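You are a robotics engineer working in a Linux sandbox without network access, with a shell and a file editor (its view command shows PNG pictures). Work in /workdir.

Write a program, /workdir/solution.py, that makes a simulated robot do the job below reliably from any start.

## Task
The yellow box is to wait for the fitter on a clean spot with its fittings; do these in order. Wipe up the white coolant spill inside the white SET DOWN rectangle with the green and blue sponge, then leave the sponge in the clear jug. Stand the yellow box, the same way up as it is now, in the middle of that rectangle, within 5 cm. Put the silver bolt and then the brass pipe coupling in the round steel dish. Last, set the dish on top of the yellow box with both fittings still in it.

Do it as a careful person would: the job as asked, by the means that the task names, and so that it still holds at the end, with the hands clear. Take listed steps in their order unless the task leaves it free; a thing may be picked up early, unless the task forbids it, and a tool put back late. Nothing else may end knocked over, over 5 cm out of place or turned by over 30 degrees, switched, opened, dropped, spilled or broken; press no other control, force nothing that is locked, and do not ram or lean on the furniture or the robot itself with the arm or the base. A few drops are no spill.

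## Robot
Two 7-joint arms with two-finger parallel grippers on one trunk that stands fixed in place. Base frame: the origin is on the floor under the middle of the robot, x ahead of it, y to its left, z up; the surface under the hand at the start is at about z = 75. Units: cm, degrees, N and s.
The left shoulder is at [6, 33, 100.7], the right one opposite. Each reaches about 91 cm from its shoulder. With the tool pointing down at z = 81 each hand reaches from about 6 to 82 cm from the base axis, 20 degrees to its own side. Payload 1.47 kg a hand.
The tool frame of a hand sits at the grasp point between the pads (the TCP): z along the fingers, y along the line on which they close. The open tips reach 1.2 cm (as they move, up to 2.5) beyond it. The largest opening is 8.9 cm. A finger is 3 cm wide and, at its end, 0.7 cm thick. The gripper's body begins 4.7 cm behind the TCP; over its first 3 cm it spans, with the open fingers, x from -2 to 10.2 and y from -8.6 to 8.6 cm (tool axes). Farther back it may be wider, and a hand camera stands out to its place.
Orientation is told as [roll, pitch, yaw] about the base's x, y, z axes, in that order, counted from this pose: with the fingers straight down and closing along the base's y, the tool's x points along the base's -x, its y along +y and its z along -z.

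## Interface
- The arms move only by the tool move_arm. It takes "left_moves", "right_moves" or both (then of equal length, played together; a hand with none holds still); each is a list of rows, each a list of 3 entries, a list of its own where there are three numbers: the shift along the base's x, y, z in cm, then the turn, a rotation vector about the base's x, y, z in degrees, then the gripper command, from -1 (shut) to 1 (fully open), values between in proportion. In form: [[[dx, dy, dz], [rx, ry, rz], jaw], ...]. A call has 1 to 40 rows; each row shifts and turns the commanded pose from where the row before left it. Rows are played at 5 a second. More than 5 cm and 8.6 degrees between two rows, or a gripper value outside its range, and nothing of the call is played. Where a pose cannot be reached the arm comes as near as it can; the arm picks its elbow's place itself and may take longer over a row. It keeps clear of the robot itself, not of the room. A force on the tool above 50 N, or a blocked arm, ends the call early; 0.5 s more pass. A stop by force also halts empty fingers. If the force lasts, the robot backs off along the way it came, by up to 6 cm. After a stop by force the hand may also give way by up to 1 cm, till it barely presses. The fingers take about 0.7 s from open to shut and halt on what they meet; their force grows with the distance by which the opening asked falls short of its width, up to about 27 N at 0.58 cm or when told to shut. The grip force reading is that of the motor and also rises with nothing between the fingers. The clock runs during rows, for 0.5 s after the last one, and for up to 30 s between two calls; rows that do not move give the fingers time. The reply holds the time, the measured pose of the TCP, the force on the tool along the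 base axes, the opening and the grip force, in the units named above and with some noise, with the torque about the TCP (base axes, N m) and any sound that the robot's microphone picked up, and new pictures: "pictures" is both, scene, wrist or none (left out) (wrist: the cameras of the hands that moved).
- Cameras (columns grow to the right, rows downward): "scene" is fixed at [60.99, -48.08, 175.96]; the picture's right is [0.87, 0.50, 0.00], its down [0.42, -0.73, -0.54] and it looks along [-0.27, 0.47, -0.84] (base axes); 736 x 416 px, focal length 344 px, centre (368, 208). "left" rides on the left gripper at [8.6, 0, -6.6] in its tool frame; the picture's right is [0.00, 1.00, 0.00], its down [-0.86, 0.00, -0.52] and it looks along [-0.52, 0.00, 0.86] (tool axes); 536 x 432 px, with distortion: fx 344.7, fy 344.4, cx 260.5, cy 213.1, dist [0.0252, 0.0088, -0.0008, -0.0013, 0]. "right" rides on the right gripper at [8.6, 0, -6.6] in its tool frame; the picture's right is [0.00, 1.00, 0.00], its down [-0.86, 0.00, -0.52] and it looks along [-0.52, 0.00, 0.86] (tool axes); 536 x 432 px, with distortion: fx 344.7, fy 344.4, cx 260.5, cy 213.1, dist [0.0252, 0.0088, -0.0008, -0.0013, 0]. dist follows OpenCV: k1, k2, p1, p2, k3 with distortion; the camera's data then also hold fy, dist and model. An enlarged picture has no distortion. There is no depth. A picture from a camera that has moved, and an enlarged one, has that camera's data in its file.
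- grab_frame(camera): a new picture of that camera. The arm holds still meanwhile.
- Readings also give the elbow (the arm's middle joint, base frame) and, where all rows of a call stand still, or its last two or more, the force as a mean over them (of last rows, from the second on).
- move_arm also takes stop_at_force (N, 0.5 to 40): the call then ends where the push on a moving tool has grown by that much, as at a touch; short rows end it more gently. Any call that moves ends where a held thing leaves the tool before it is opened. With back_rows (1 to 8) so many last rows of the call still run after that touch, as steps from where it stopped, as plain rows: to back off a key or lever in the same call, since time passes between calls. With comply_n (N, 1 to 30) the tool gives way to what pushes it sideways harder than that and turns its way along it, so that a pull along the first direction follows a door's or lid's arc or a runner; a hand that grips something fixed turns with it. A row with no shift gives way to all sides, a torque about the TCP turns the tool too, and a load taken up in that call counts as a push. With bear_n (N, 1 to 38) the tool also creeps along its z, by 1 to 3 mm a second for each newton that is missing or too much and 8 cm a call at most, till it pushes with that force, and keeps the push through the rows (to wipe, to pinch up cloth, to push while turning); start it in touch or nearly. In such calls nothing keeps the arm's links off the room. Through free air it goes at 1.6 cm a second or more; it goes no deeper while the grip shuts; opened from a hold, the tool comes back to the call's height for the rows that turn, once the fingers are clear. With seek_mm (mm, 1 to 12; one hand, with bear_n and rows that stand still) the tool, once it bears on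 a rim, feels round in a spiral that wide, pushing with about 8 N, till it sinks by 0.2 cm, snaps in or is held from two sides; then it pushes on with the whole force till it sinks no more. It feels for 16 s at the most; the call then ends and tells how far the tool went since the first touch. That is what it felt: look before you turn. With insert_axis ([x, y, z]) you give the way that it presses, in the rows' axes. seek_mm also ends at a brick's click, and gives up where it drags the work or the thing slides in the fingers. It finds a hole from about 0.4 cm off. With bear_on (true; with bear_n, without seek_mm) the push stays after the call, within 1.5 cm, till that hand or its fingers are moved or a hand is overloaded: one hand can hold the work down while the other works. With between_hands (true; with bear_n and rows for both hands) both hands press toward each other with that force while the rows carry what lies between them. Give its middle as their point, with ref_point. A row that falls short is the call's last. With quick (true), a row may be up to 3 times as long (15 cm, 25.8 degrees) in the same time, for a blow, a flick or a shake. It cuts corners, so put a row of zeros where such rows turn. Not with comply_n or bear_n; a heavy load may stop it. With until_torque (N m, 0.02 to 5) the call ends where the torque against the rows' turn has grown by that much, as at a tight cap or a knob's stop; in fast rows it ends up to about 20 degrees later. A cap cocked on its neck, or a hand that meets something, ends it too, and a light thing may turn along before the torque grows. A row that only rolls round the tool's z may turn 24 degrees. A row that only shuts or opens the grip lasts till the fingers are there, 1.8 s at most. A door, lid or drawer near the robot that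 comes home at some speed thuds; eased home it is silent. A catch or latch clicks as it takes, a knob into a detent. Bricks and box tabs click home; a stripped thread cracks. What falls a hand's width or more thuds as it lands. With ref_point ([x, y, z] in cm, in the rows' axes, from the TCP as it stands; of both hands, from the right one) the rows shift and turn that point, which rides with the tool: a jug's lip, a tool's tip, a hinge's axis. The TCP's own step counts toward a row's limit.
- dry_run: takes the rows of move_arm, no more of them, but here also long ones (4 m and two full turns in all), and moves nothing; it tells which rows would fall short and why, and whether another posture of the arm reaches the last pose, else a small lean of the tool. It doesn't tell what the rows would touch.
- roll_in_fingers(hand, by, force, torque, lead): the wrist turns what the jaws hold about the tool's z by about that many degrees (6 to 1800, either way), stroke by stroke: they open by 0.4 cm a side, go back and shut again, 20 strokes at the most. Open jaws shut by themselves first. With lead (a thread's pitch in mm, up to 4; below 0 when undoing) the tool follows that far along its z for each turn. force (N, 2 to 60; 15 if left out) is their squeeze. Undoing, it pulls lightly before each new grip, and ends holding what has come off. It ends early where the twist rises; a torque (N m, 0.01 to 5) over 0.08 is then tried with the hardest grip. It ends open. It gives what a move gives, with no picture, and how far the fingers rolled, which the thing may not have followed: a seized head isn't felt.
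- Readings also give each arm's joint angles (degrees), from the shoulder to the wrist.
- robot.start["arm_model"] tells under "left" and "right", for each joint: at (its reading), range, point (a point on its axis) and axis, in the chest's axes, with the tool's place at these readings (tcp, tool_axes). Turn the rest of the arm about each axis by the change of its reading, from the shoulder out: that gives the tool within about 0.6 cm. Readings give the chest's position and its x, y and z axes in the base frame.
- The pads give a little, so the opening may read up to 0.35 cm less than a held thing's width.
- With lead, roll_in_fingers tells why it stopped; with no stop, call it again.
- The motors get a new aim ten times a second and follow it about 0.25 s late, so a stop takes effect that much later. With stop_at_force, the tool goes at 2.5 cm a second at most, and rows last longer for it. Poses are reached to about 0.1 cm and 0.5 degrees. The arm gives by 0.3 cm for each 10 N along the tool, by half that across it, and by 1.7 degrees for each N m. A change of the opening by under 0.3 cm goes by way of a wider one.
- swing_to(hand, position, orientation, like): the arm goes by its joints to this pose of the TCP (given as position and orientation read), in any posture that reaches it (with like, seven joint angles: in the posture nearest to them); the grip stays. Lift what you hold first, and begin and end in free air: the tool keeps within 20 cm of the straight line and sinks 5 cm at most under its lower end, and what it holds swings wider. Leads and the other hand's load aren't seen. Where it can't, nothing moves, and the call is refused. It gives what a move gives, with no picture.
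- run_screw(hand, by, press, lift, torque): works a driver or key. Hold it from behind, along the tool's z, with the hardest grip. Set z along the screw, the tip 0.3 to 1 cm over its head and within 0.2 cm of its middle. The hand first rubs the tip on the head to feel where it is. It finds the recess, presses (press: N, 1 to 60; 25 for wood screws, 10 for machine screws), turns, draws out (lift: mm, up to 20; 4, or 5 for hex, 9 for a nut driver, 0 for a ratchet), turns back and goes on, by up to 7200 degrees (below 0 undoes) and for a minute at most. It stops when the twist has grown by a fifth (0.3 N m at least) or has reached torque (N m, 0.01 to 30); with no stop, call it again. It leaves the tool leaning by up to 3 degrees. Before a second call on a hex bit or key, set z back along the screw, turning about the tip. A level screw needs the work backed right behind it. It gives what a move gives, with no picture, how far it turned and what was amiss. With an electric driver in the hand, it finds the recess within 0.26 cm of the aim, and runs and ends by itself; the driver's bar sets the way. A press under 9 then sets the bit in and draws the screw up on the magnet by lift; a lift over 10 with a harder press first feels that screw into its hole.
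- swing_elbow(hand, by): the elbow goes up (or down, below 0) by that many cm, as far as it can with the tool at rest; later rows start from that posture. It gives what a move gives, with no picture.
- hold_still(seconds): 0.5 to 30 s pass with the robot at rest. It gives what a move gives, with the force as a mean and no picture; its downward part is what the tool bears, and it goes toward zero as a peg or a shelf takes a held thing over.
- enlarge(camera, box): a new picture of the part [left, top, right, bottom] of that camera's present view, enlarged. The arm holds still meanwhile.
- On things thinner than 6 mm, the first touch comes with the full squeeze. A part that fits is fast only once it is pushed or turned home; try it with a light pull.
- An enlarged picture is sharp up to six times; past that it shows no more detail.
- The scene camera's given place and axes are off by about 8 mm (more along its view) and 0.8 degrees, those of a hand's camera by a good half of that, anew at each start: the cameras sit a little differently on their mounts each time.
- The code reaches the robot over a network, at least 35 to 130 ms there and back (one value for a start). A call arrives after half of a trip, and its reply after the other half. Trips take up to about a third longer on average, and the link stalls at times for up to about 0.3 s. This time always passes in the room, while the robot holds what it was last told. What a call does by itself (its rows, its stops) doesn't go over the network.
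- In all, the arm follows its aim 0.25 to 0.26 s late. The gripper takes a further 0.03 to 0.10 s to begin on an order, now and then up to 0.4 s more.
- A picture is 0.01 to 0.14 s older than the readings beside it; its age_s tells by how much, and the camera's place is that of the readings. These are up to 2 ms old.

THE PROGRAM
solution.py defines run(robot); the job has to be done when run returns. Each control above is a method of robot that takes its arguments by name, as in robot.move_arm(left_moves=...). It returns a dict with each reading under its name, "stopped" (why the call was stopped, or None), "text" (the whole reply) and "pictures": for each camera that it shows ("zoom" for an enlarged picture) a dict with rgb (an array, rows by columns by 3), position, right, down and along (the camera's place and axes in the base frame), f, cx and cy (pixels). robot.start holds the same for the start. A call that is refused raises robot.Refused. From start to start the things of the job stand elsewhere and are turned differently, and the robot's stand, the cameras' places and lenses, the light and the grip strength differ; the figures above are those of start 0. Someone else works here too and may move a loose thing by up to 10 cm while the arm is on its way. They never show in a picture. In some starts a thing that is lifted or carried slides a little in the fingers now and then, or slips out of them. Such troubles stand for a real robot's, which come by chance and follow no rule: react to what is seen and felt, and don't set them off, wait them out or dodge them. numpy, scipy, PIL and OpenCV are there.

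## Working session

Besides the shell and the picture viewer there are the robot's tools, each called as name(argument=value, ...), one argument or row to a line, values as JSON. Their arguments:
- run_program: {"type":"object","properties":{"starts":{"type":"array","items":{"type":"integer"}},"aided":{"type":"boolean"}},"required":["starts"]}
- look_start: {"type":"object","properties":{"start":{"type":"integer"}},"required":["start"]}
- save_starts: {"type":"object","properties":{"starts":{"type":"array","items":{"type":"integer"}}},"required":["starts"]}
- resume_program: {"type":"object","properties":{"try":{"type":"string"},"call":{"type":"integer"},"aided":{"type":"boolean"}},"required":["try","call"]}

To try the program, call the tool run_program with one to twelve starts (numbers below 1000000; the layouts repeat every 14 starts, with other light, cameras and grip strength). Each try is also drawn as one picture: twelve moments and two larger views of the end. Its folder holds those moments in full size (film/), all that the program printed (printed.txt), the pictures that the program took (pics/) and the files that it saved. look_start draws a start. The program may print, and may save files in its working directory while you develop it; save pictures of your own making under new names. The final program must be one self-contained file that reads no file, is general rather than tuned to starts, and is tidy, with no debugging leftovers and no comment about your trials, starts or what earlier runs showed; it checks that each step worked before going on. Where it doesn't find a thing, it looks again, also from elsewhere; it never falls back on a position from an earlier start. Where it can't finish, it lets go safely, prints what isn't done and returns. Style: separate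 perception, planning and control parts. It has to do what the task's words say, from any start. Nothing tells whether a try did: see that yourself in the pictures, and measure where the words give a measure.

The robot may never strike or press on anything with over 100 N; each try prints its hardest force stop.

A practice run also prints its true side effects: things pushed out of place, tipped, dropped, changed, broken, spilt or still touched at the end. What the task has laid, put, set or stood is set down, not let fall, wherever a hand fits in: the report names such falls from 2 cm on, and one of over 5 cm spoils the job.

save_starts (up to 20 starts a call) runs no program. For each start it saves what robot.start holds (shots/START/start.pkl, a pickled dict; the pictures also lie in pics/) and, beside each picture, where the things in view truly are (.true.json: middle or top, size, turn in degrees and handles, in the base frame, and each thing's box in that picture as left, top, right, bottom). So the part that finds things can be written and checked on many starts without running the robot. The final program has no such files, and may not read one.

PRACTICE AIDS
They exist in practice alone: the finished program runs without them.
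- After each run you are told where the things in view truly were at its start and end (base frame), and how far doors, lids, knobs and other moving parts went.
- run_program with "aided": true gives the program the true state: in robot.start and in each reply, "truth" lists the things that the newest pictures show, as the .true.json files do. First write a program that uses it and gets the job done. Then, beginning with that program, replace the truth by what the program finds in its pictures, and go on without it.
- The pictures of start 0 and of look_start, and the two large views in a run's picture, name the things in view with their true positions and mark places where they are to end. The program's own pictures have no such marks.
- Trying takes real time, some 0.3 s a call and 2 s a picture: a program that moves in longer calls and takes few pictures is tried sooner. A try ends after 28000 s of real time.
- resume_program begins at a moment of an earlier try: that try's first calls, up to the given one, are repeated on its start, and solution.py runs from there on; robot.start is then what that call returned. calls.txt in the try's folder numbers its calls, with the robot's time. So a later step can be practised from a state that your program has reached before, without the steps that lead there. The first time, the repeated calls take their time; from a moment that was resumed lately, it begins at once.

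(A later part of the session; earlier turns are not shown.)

run_program(
  starts=[102,103,104,105,106,107,108,109,110,111,112,113],
  aided=true,
)

```text
start 102: the program ran to its end; ended at 23 s after 16 calls; force stops 0; side effects: sponge was laid on the spill, not wiped over it; picture: runs/008_start102/film.png
truly, at the start (base frame, cm): sponge middle [56.8, -7.7, 76.6]; measuring jug middle [41.8, 33.4, 82.2], turned -111.0 degrees; yellow box middle [62.0, -31.6, 85.8], turned 0.0 degrees; fixture table set-down area top [66.0, 17.0, 75.0], turned 180.0 degrees; bolt middle [34.9, -3.2, 75.9], turned -116.0 degrees; steel parts dish middle [42.0, -44.1, 77.1], turned 105.0 degrees; brass coupling middle [34.0, 6.9, 76.4], turned 5.0 degrees
truly, at the end (base frame, cm): sponge middle [56.8, -7.7, 76.6]; measuring jug middle [41.8, 33.4, 82.2], turned -111.0 degrees; yellow box middle [62.0, -31.6, 85.8], turned 0.0 degrees; fixture table set-down area top [66.0, 17.0, 75.0], turned 180.0 degrees; bolt middle [34.9, -3.2, 75.9], turned -116.0 degrees; steel parts dish middle [42.0, -44.1, 77.1], turned 105.0 degrees; brass coupling middle [34.0, 6.9, 76.4], turned 5.0 degrees; outer green start button middle [62.5, 48.7, 81.8], slid to -0.0 (shut 0.0, open 0.4); blue reset button middle [68.5, 48.7, 81.8], slid to -0.0 (shut 0.0, open 0.4)
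truly, parts that move: outer green start button slides from 0 (shut) to 4 (open) mm: -0 at the start, -0 to -0 on the way, -0 at the end; blue reset button slides from 0 (shut) to 4 (open) mm: -0 at the start, -0 to -0 on the way, -0 at the end; red emergency stop slides from 0 (shut) to 8 (open) mm: 0 at the start, 0 to 0 on the way, 0 at the end

start 103: the program ran to its end; ended at 20 s after 16 calls; force stops 0; side effects: sponge was laid on the spill, not wiped over it; picture: runs/008_start103/film.png
truly, at the start (base frame, cm): sponge middle [56.4, -9.0, 76.6]; measuring jug middle [31.2, 19.0, 82.2], turned -103.0 degrees; yellow box middle [57.0, -27.2, 85.8], turned 0.0 degrees; fixture table set-down area top [61.0, 22.0, 75.0], turned 180.0 degrees; bolt middle [28.5, -7.7, 75.9], turned 27.0 degrees; steel parts dish middle [31.7, -23.8, 77.1], turned 90.0 degrees; brass coupling middle [46.9, -6.1, 76.4], turned 84.0 degrees
truly, at the end (base frame, cm): sponge middle [56.4, -9.0, 76.6]; measuring jug middle [31.2, 19.0, 82.2], turned -103.0 degrees; yellow box middle [57.0, -27.2, 85.8], turned 0.0 degrees; fixture table set-down area top [61.0, 22.0, 75.0], turned 180.0 degrees; bolt middle [28.5, -7.7, 75.9], turned 27.0 degrees; steel parts dish middle [31.7, -23.8, 77.1], turned 90.0 degrees; brass coupling middle [46.9, -6.1, 76.4], turned 84.0 degrees
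truly, parts that move: outer green start button slides from 0 (shut) to 4 (open) mm: -0 at the start, -0 to -0 on the way, -0 at the end; blue reset button slides from 0 (shut) to 4 (open) mm: -0 at the start, -0 to -0 on the way, -0 at the end; red emergency stop slides from 0 (shut) to 8 (open) mm: 0 at the start, 0 to 0 on the way, 0 at the end; power switch turns from 0 (shut) to 90 (open) degrees: 90 at the start, 90 to 90 on the way, 90 at the end

start 104: the program ran to its end; ended at 21 s after 16 calls; force stops 0; side effects: sponge was laid on the spill, not wiped over it; picture: runs/008_start104/film.png
truly, at the start (base frame, cm): sponge middle [52.0, -6.1, 76.6]; measuring jug middle [43.0, 36.9, 82.2], turned 159.0 degrees; yellow box middle [57.0, -36.0, 85.8], turned 0.0 degrees; fixture table set-down area top [61.0, 12.0, 75.0], turned -180.0 degrees; bolt middle [42.9, -12.5, 75.9], turned -98.0 degrees; steel parts dish middle [33.1, -38.2, 77.1], turned -78.0 degrees; brass coupling middle [54.2, -15.3, 76.4], turned 16.0 degrees
truly, at the end (base frame, cm): sponge middle [52.0, -6.1, 76.6]; measuring jug middle [43.0, 36.9, 82.2], turned 159.0 degrees; yellow box middle [57.0, -36.0, 85.8], turned 0.0 degrees; fixture table set-down area top [61.0, 12.0, 75.0], turned -180.0 degrees; bolt middle [42.9, -12.5, 75.9], turned -98.0 degrees; steel parts dish middle [33.1, -38.2, 77.1], turned -78.0 degrees; brass coupling middle [54.2, -15.3, 76.4], turned 16.0 degrees; outer green start button middle [57.5, 43.7, 81.8], slid to -0.0 (shut 0.0, open 0.4); blue reset button middle [63.5, 43.7, 81.8], slid to -0.0 (shut 0.0, open 0.4); red emergency stop middle [70.5, 43.7, 83.6], slid to 0.0 (shut 0.0, open 0.8); power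 switch middle [77.5, 43.7, 82.4], turned to 90.0 degrees (shut 0.0, open 90.0)
truly, parts that move: outer green start button slides from 0 (shut) to 4 (open) mm: -0 at the start, -0 to -0 on the way, -0 at the end; blue reset button slides from 0 (shut) to 4 (open) mm: -0 at the start, -0 to -0 on the way, -0 at the end; red emergency stop slides from 0 (shut) to 8 (open) mm: 0 at the start, 0 to 0 on the way, 0 at the end; power switch turns from 0 (shut) to 90 (open) degrees: 90 at the start, 90 to 90 on the way, 90 at the end

start 105: the program ran to its end; ended at 20 s after 16 calls; force stops 0; side effects: sponge was laid on the spill, not wiped over it; picture: runs/008_start105/film.png
truly, at the start (base frame, cm): sponge middle [59.3, -2.5, 76.6]; measuring jug middle [30.0, 14.3, 82.2], turned -15.0 degrees; yellow box middle [52.0, -35.4, 85.8], turned 0.0 degrees; fixture table set-down area top [56.0, 12.0, 75.0], turned -180.0 degrees; bolt middle [48.1, -9.8, 75.9], turned 41.0 degrees; steel parts dish middle [32.3, -34.9, 77.1], turned -147.0 degrees; brass coupling middle [30.5, -20.1, 76.4], turned -3.0 degrees
truly, at the end (base frame, cm): sponge middle [59.3, -2.5, 76.6]; measuring jug middle [30.0, 14.3, 82.2], turned -15.0 degrees; yellow box middle [52.0, -35.4, 85.8], turned 0.0 degrees; fixture table set-down area top [56.0, 12.0, 75.0], turned -180.0 degrees; bolt middle [48.1, -9.8, 75.9], turned 41.0 degrees; steel parts dish middle [32.3, -34.9, 77.1], turned -147.0 degrees; brass coupling middle [30.5, -20.1, 76.4], turned -3.0 degrees; plug gauge middle [70.5, -17.9, 80.2], turned -170.0 degrees; steel bush middle [71.2, -3.9, 77.9], turned 180.0 degrees; steel bush middle [77.4, -9.9, 77.9], turned 180.0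 degrees; steel bush middle [77.5, -3.9, 77.9], turned 180.0 degrees; bush tray middle [77.5, -6.9, 76.1], turned 180.0 degrees; washer middle [70.0, -31.9, 75.1], turned -180.0 degrees; iron casting middle [77.5, 7.6, 79.9], turned 176.0 degrees; steel bush middle [83.2, -3.9, 77.9], turned 180.0 degrees; steel bush middle [83.8, -9.9, 77.9], turned 180.0 degrees
truly, parts that move: outer green start button slides from 0 (shut) to 4 (open) mm: -0 at the start, -0 to -0 on the way, -0 at the end; blue reset button slides from 0 (shut) to 4 (open) mm: -0 at the start, -0 to -0 on the way, -0 at the end; red emergency stop slides from 0 (shut) to 8 (open) mm: 0 at the start, 0 to 0 on the way, 0 at the end; power switch turns from 0 (shut) to 90 (open) degrees: 90 at the start, 90 to 90 on the way, 90 at the end

start 106: the program ran to its end; ended at 20 s after 16 calls; force stops 0; side effects: sponge was laid on the spill, not wiped over it; picture: runs/008_start106/film.png
truly, at the start (base frame, cm): sponge middle [58.5, 27.3, 76.6]; measuring jug middle [39.2, 38.5, 82.2], turned 135.0 degrees; yellow box middle [62.0, -28.7, 85.8], turned 0.0 degrees; fixture table set-down area top [66.0, 17.0, 75.0], turned 180.0 degrees; bolt middle [58.3, -10.1, 75.9], turned 57.0 degrees; steel parts dish middle [43.5, -33.2, 77.1], turned 88.0 degrees; brass coupling middle [36.8, -11.5, 76.4], turned 117.0 degrees
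truly, at the end (base frame, cm): sponge middle [58.5, 27.3, 76.6]; measuring jug middle [39.2, 38.5, 82.2], turned 135.0 degrees; yellow box middle [62.0, -28.7, 85.8], turned 0.0 degrees; fixture table set-down area top [66.0, 17.0, 75.0], turned 180.0 degrees; bolt middle [58.3, -10.1, 75.9], turned 57.0 degrees; steel parts dish middle [43.5, -33.2, 77.1], turned 88.0 degrees; brass coupling middle [36.8, -11.5, 76.4], turned 117.0 degrees; plug gauge middle [80.5, -11.2, 80.2], turned -170.0 degrees; steel bush middle [81.2, 2.8, 77.9], turned 180.0 degrees; outer green start button middle [62.5, 48.7, 81.8], slid to -0.0 (shut 0.0, open 0.4); washer middle [80.0, -25.2, 75.1], turned 180.0 degrees; steel bush middle [87.4, -3.2, 77.9], turned 180.0 degrees; steel bush middle [87.5, 2.8, 77.9], turned 180.0 degrees; blue reset button middle [68.5, 48.7, 81.8], slid to -0.0 (shut 0.0, open 0.4); bush tray middle [87.5, -0.2, 76.1], turned 180.0 degrees; spanner middle [88.5, -19.5, 75.4], turned -177.0 degrees
truly, parts that move: outer green start button slides from 0 (shut) to 4 (open) mm: -0 at the start, -0 to -0 on the way, -0 at the end; blue reset button slides from 0 (shut) to 4 (open) mm: -0 at the start, -0 to -0 on the way, -0 at the end; red emergency stop slides from 0 (shut) to 8 (open) mm: 0 at the start, 0 to 0 on the way, 0 at the end; power switch turns from 0 (shut) to 90 (open) degrees: 90 at the start, 90 to 90 on the way, 90 at the end

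start 107: the program ran to its end; ended at 21 s after 16 calls; force stops 0; side effects: sponge was laid on the spill, not wiped over it; picture: runs/008_start107/film.png
truly, at the start (base frame, cm): sponge middle [63.0, -0.6, 76.6]; measuring jug middle [38.3, 31.9, 82.2], turned 155.0 degrees; yellow box middle [62.0, -32.2, 85.8], turned 0.0 degrees; fixture table set-down area top [66.0, 17.0, 75.0], turned 180.0 degrees; bolt middle [49.4, -24.3, 75.9], turned 12.0 degrees; steel parts dish middle [37.3, -40.0, 77.1], turned -1.0 degrees; brass coupling middle [52.2, -0.7, 76.4], turned 113.0 degrees
truly, at the end (base frame, cm): sponge middle [63.0, -0.6, 76.6]; measuring jug middle [38.3, 31.9, 82.2], turned 155.0 degrees; yellow box middle [62.0, -32.2, 85.8], turned 0.0 degrees; fixture table set-down area top [66.0, 17.0, 75.0], turned 180.0 degrees; bolt middle [49.4, -24.3, 75.9], turned 12.0 degrees; steel parts dish middle [37.3, -40.0, 77.1], turned -1.0 degrees; brass coupling middle [52.2, -0.7, 76.4], turned 113.0 degrees; plug gauge middle [80.5, -14.7, 80.2], turned -170.0 degrees; outer green start button middle [62.5, 48.7, 81.8], slid to -0.0 (shut 0.0, open 0.4); washer middle [80.0, -28.7, 75.1], turned 180.0 degrees
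truly, parts that move: outer green start button slides from 0 (shut) to 4 (open) mm: -0 at the start, -0 to -0 on the way, -0 at the end; blue reset button slides from 0 (shut) to 4 (open) mm: -0 at the start, -0 to -0 on the way, -0 at the end; red emergency stop slides from 0 (shut) to 8 (open) mm: 0 at the start, 0 to 0 on the way, 0 at the end; power switch turns from 0 (shut) to 90 (open) degrees: 90 at the start, 90 to 90 on the way, 90 at the end

start 108: the program ran to its end; ended at 19 s after 16 calls; force stops 0; side effects: sponge was laid on the spill, not wiped over it; picture: runs/008_start108/film.png
truly, at the start (base frame, cm): sponge middle [57.9, -4.5, 76.6]; measuring jug middle [29.8, 25.0, 82.2], turned 57.0 degrees; yellow box middle [52.0, -23.2, 85.8], turned 0.0 degrees; fixture table set-down area top [56.0, 22.0, 75.0], turned -180.0 degrees; bolt middle [48.2, 1.6, 75.9], turned 147.0 degrees; steel parts dish middle [29.4, -9.7, 77.1], turned -141.0 degrees; brass coupling middle [35.9, 8.9, 76.4], turned -39.0 degrees
truly, at the end (base frame, cm): sponge middle [57.9, -4.5, 76.6]; measuring jug middle [29.8, 25.0, 82.2], turned 57.0 degrees; yellow box middle [52.0, -23.2, 85.8], turned 0.0 degrees; fixture table set-down area top [56.0, 22.0, 75.0], turned -180.0 degrees; bolt middle [48.2, 1.6, 75.9], turned 147.0 degrees; steel parts dish middle [29.4, -9.7, 77.1], turned -141.0 degrees; brass coupling middle [35.9, 8.9, 76.4], turned -39.0 degrees; plug gauge middle [70.5, -5.7, 80.2], turned -170.0 degrees; steel bush middle [71.2, 8.3, 77.9], turned 180.0 degrees; steel bush middle [77.4, 2.3, 77.9], turned 180.0 degrees; steel bush middle [77.5, 8.3, 77.9], turned 180.0 degrees; bush tray middle [77.5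, 5.3, 76.1], turned 180.0 degrees; washer middle [70.0, -19.7, 75.1], turned -180.0 degrees; iron casting middle [77.5, 19.8, 79.9], turned 176.0 degrees; steel bush middle [83.8, 2.3, 77.9], turned 180.0 degrees; spanner middle [78.5, -14.1, 75.4], turned -177.0 degrees
truly, parts that move: outer green start button slides from 0 (shut) to 4 (open) mm: -0 at the start, -0 to -0 on the way, -0 at the end; blue reset button slides from 0 (shut) to 4 (open) mm: -0 at the start, -0 to -0 on the way, -0 at the end; red emergency stop slides from 0 (shut) to 8 (open) mm: 0 at the start, 0 to 0 on the way, 0 at the end

start 109: the program ran to its end; ended at 21 s after 16 calls; force stops 0; side effects: sponge was laid on the spill, not wiped over it; picture: runs/008_start109/film.png
truly, at the start (base frame, cm): sponge middle [61.3, 1.9, 76.6]; measuring jug middle [32.4, 25.4, 82.2], turned 28.0 degrees; yellow box middle [62.7, -20.5, 85.8], turned 0.0 degrees; fixture table set-down area top [61.0, 17.0, 75.0], turned 180.0 degrees; bolt middle [39.5, -9.4, 75.9], turned 60.0 degrees; steel parts dish middle [37.7, -38.4, 77.1], turned -144.0 degrees; brass coupling middle [44.3, 7.5, 76.4], turned -34.0 degrees
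truly, at the end (base frame, cm): sponge middle [61.3, 1.9, 76.6]; measuring jug middle [32.4, 25.4, 82.2], turned 28.0 degrees; yellow box middle [62.7, -20.5, 85.8], turned 0.0 degrees; fixture table set-down area top [61.0, 17.0, 75.0], turned 180.0 degrees; bolt middle [39.5, -9.4, 75.9], turned 60.0 degrees; steel parts dish middle [37.7, -38.4, 77.1], turned -144.0 degrees; brass coupling middle [44.3, 7.5, 76.4], turned -34.0 degrees; plug gauge middle [75.5, -11.9, 80.2], turned -170.0 degrees
truly, parts that move: outer green start button slides from 0 (shut) to 4 (open) mm: -0 at the start, -0 to -0 on the way, -0 at the end; blue reset button slides from 0 (shut) to 4 (open) mm: -0 at the start, -0 to -0 on the way, -0 at the end; red emergency stop slides from 0 (shut) to 8 (open) mm: 0 at the start, 0 to 0 on the way, 0 at the end; power switch turns from 0 (shut) to 90 (open) degrees: 90 at the start, 90 to 90 on the way, 90 at the end

start 110: the program ran to its end; ended at 21 s after 16 calls; force stops 0; side effects: sponge was laid on the spill, not wiped over it; picture: runs/008_start110/film.png
truly, at the start (base frame, cm): sponge middle [53.5, -13.1, 76.6]; measuring jug middle [37.4, 33.6, 82.2], turned -4.0 degrees; yellow box middle [62.0, -32.1, 85.8], turned 0.0 degrees; fixture table set-down area top [66.0, 17.0, 75.0], turned 180.0 degrees; bolt middle [45.5, -23.9, 75.9], turned -32.0 degrees; steel parts dish middle [35.9, -39.1, 77.1], turned 7.0 degrees; brass coupling middle [40.3, -9.6, 76.4], turned 111.0 degrees
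truly, at the end (base frame, cm): sponge middle [53.5, -13.1, 76.6]; measuring jug middle [37.4, 33.6, 82.2], turned -4.0 degrees; yellow box middle [62.0, -32.1, 85.8], turned 0.0 degrees; fixture table set-down area top [66.0, 17.0, 75.0], turned 180.0 degrees; bolt middle [45.5, -23.9, 75.9], turned -32.0 degrees; steel parts dish middle [35.9, -39.1, 77.1], turned 7.0 degrees; brass coupling middle [40.3, -9.6, 76.4], turned 111.0 degrees; outer green start button middle [62.5, 48.7, 81.8], slid to -0.0 (shut 0.0, open 0.4); plug gauge middle [80.5, -14.6, 80.2], turned -170.0 degrees
truly, parts that move: outer green start button slides from 0 (shut) to 4 (open) mm: -0 at the start, -0 to -0 on the way, -0 at the end; blue reset button slides from 0 (shut) to 4 (open) mm: -0 at the start, -0 to -0 on the way, -0 at the end; red emergency stop slides from 0 (shut) to 8 (open) mm: 0 at the start, 0 to 0 on the way, 0 at the end; power switch turns from 0 (shut) to 90 (open) degrees: 90 at the start, 90 to 90 on the way, 90 at the end

start 111: the program ran to its end; ended at 21 s after 16 calls; force stops 0; side effects: sponge was laid on the spill, not wiped over it; picture: runs/008_start111/film.png
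truly, at the start (base frame, cm): sponge middle [57.4, -11.2, 76.6]; measuring jug middle [33.1, 38.4, 82.2], turned -157.0 degrees; yellow box middle [57.0, -30.6, 85.8], turned 0.0 degrees; fixture table set-down area top [61.0, 17.0, 75.0], turned 180.0 degrees; bolt middle [31.3, -13.4, 75.9], turned 61.0 degrees; steel parts dish middle [33.2, -40.9, 77.1], turned -174.0 degrees; brass coupling middle [28.1, 17.3, 76.4], turned 85.0 degrees
truly, at the end (base frame, cm): sponge middle [57.4, -11.2, 76.6]; measuring jug middle [33.1, 38.4, 82.2], turned -157.0 degrees; yellow box middle [57.0, -30.6, 85.8], turned 0.0 degrees; fixture table set-down area top [61.0, 17.0, 75.0], turned 180.0 degrees; bolt middle [31.3, -13.4, 75.9], turned 61.0 degrees; steel parts dish middle [33.2, -40.9, 77.1], turned -174.0 degrees; brass coupling middle [28.1, 17.3, 76.4], turned 85.0 degrees; outer green start button middle [57.5, 48.7, 81.8], slid to -0.0 (shut 0.0, open 0.4); blue reset button middle [63.5, 48.7, 81.8], slid to -0.0 (shut 0.0, open 0.4)
truly, parts that move: outer green start button slides from 0 (shut) to 4 (open) mm: -0 at the start, -0 to -0 on the way, -0 at the end; blue reset button slides from 0 (shut) to 4 (open) mm: -0 at the start, -0 to -0 on the way, -0 at the end; red emergency stop slides from 0 (shut) to 8 (open) mm: 0 at the start, 0 to 0 on the way, 0 at the end; power switch turns from 0 (shut) to 90 (open) degrees: 90 at the start, 90 to 90 on the way, 90 at the end

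start 112: the program ran to its end; ended at 22 s after 16 calls; force stops 0; side effects: sponge was laid on the spill, not wiped over it; picture: runs/008_start112/film.png
truly, at the start (base frame, cm): sponge middle [48.2, 9.2, 76.6]; measuring jug middle [44.0, 39.7, 82.2], turned 76.0 degrees; yellow box middle [57.0, -31.4, 85.8], turned 0.0 degrees; fixture table set-down area top [61.0, 12.0, 75.0], turned 180.0 degrees; bolt middle [35.6, 12.3, 75.9], turned -127.0 degrees; steel parts dish middle [32.4, -25.1, 77.1], turned 119.0 degrees; brass coupling middle [51.2, -6.2, 76.4], turned -65.0 degrees
truly, at the end (base frame, cm): sponge middle [48.2, 9.2, 76.6]; measuring jug middle [44.0, 39.7, 82.2], turned 76.0 degrees; yellow box middle [57.0, -31.4, 85.8], turned 0.0 degrees; fixture table set-down area top [61.0, 12.0, 75.0], turned 180.0 degrees; bolt middle [35.6, 12.3, 75.9], turned -127.0 degrees; steel parts dish middle [32.4, -25.1, 77.1], turned 119.0 degrees; brass coupling middle [51.2, -6.2, 76.4], turned -65.0 degrees; outer green start button middle [57.5, 43.7, 81.8], slid to -0.0 (shut 0.0, open 0.4); blue reset button middle [63.5, 43.7, 81.8], slid to -0.0 (shut 0.0, open 0.4); red emergency stop middle [70.5, 43.7, 83.6], slid to 0.0 (shut 0.0, open 0.8); power switch middle [77.5, 43.7, 82.4], turned to 90.0 degrees (shut 0.0, open 90.0)
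truly, parts that move: outer green start button slides from 0 (shut) to 4 (open) mm: -0 at the start, -0 to -0 on the way, -0 at the end; blue reset button slides from 0 (shut) to 4 (open) mm: -0 at the start, -0 to -0 on the way, -0 at the end; red emergency stop slides from 0 (shut) to 8 (open) mm: 0 at the start, 0 to 0 on the way, 0 at the end; power switch turns from 0 (shut) to 90 (open) degrees: 90 at the start, 90 to 90 on the way, 90 at the end

start 113: the program ran to its end; ended at 20 s after 16 calls; force stops 0; side effects: sponge was laid on the spill, not wiped over it; picture: runs/008_start113/film.png
truly, at the start (base frame, cm): sponge middle [69.2, -11.1, 76.6]; measuring jug middle [36.9, 11.7, 82.2], turned -91.0 degrees; yellow box middle [62.0, -36.8, 85.8], turned 0.0 degrees; fixture table set-down area top [66.0, 12.0, 75.0], turned 180.0 degrees; bolt middle [42.9, -18.5, 75.9], turned -61.0 degrees; steel parts dish middle [37.8, -36.7, 77.1], turned 120.0 degrees; brass coupling middle [52.5, -17.3, 76.4], turned -149.0 degrees
truly, at the end (base frame, cm): sponge middle [69.2, -11.1, 76.6]; measuring jug middle [36.9, 11.7, 82.2], turned -91.0 degrees; yellow box middle [62.0, -36.8, 85.8], turned 0.0 degrees; fixture table set-down area top [66.0, 12.0, 75.0], turned 180.0 degrees; bolt middle [42.9, -18.5, 75.9], turned -61.0 degrees; steel parts dish middle [37.8, -36.7, 77.1], turned 120.0 degrees; brass coupling middle [52.5, -17.3, 76.4], turned -149.0 degrees; plug gauge middle [80.5, -19.3, 80.2], turned -170.0 degrees
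truly, parts that move: outer green start button slides from 0 (shut) to 4 (open) mm: -0 at the start, -0 to -0 on the way, -0 at the end; blue reset button slides from 0 (shut) to 4 (open) mm: -0 at the start, -0 to -0 on the way, -0 at the end; red emergency stop slides from 0 (shut) to 8 (open) mm: 0 at the start, 0 to 0 on the way, 0 at the end; power switch turns from 0 (shut) to 90 (open) degrees: 90 at the start, 90 to 90 on the way, 90 at the end
```

```bash
cd /workdir && cat src/00_head.py src/10_geometry.py
```

```text
"""Clean the SET DOWN area, stand the yellow box on it and put the dish with its fittings on top.

The parts are, in order: the things' dimensions, geometry, perception, planning, control and the job.
Lengths are in cm, forces in N and angles in degrees, in the robot's base frame unless told otherwise.
"""
import itertools
from dataclasses import dataclass, field, replace

import cv2
import numpy as np
from scipy import ndimage, optimize
from scipy.spatial.transform import Rotation

# ======================================================================================================
# Dimensions
# ======================================================================================================

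BENCH_Z = 75.0
AREA_SIZE = (21.6, 42.0)            # outside of the SET DOWN tape
TAPE_WIDTH = 1.0
SPONGE_SIZE = (9.6, 6.6, 3.2)
BOX_SIZE = (15.6, 25.0, 21.6)       # the open side is at its own -x
BOX_LIP_X = -6.3                    # free edge of the top sheet
BOX_MASS_X = 2.2                    # centre of mass
JUG_RIM_RADIUS, JUG_FOOT_RADIUS, JUG_HEIGHT, JUG_HANDLE_REACH = 5.9, 4.6, 14.5, 11.4
DISH_RIM_RADIUS, DISH_FLOOR_RADIUS, DISH_HEIGHT = 7.3, 5.7, 4.2
FITTING_SIZE = {"bolt": (5.8, 1.0, 1.7), "coupling": (5.2, 2.9, 2.7)}   # length, width to grip, height

# The bench and its fixed equipment, as (low corner, high corner) from the middle of the SET DOWN area.
WORKTOP = ((-35.5, -79.0), (12.0, 37.0))
EQUIPMENT = {
    "fixtures": ((12.3, -60.0, 0.0), (45.0, 24.0, 11.0)),
    "control box": ((-5.0, 24.5, 0.0), (35.0, 38.0, 10.5)),
    "fence": ((-60.0, 43.0, -75.0), (60.0, 80.0, 150.0)),
    "machine": ((30.0, -110.0, 0.0), (90.0, 80.0, 150.0)),
}

HANDS = ("left", "right")
FULL_GAP = 8.88


class Setback(Exception):
    """A step didn't work out; it is worth looking again and repeating it."""


class GiveUp(Exception):
    """A step can't be done."""


# ======================================================================================================
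# Geometry
# ======================================================================================================

UP = np.array([0.0, 0.0, 1.0])
FINGERS_DOWN = np.diag([-1.0, 1.0, -1.0])


def turn(axis, angle):
    """Rotation matrix about one of the axes "x", "y" and "z"."""
    c, s = np.cos(np.radians(angle)), np.sin(np.radians(angle))
    return np.array({"x": [[1, 0, 0], [0, c, -s], [0, s, c]],
                     "y": [[c, 0, s], [0, 1, 0], [-s, 0, c]],
                     "z": [[c, -s, 0], [s, c, 0], [0, 0, 1]]}[axis], float)


def direction(heading):
    """Level unit vector."""
    return turn("z", heading)[:, 0]


def heading_of(vector):
    return float(np.degrees(np.arctan2(vector[1], vector[0])))


def wrap(angle, period=360.0):
    return (angle + period / 2) % period - period / 2


def level_distance(a, b):
    return float(np.hypot(a[0] - b[0], a[1] - b[1]))


def tool_axes(heading, pitch=0.0, roll=0.0):
    """Tool pointing down with its camera looking along the heading; pitch raises the camera's side."""
    return turn("z", heading) @ FINGERS_DOWN @ turn("y", pitch) @ turn("x", roll)


@dataclass(frozen=True, eq=False)
class Pose:
    p: np.ndarray
    R: np.ndarray

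    @staticmethod
    def upright(point, yaw=0.0):
        return Pose(np.array(point, float), turn("z", yaw))

    @property
    def yaw(self):
        return heading_of(self.R[:, 0])

    def __matmul__(self, other):
        return Pose(self.p + self.R @ other.p, self.R @ other.R)

    def inverse(self):
        return Pose(-self.R.T @ self.p, self.R.T)

    def to_world(self, points):
        return np.asarray(points, float) @ self.R.T + self.p

    def to_local(self, points):
        return (np.asarray(points, float) - self.p) @ self.R

    def shifted(self, shift):
        return Pose(self.p + shift, self.R)

    def raised(self, height):
        return self.shifted(height * UP)

    def at_height(self, z):
        return self.raised(z - self.p[2])

    def backed(self, distance):
        """This tool pose, drawn back along the fingers."""
        return self.shifted(-distance * self.R[:, 2])


def leg(start, goal, step=4.5, long_way=False, turn_step=8.0):
    """Evenly spaced poses after start, up to goal; long_way rolls the other way round about the fingers."""
    normal = np.cross(start.R[:, 2], goal.R[:, 2])
    sine = np.linalg.norm(normal)
    swing = normal * np.arctan2(sine, start.R[:, 2] @ goal.R[:, 2]) / max(sine, 1e-9)
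    roll = heading_of(((Rotation.from_rotvec(swing).as_matrix() @ start.R).T @ goal.R)[:, 0])
    if long_way:
        roll -= np.copysign(360.0, roll)
    count = max(np.linalg.norm(goal.p - start.p) / step,
                np.hypot(np.degrees(np.linalg.norm(swing)), roll) / turn_step)
    count = int(np.ceil(count - 1e-3))
    if count == 0:
        return []
    parts = np.arange(1, count + 1) / count
    swings = Rotation.from_rotvec(parts[:, None] * swing).as_matrix()
    return [Pose(start.p + part * (goal.p - start.p), swung @ start.R @ turn("z", part * roll))
            for part, swung in zip(parts, swings)]


def polyline(corners, step=4.5):
    """Poses along straight legs through the corners, without the first."""
    return [pose for a, b in zip(corners, corners[1:]) for pose in leg(a, b, step)]


def cuboid_corners(size):
    """Corners of a cuboid that stands on its own origin."""
    return np.array(list(itertools.product((-0.5, 0.5), (-0.5, 0.5), (0.0, 1.0)))) * size
```

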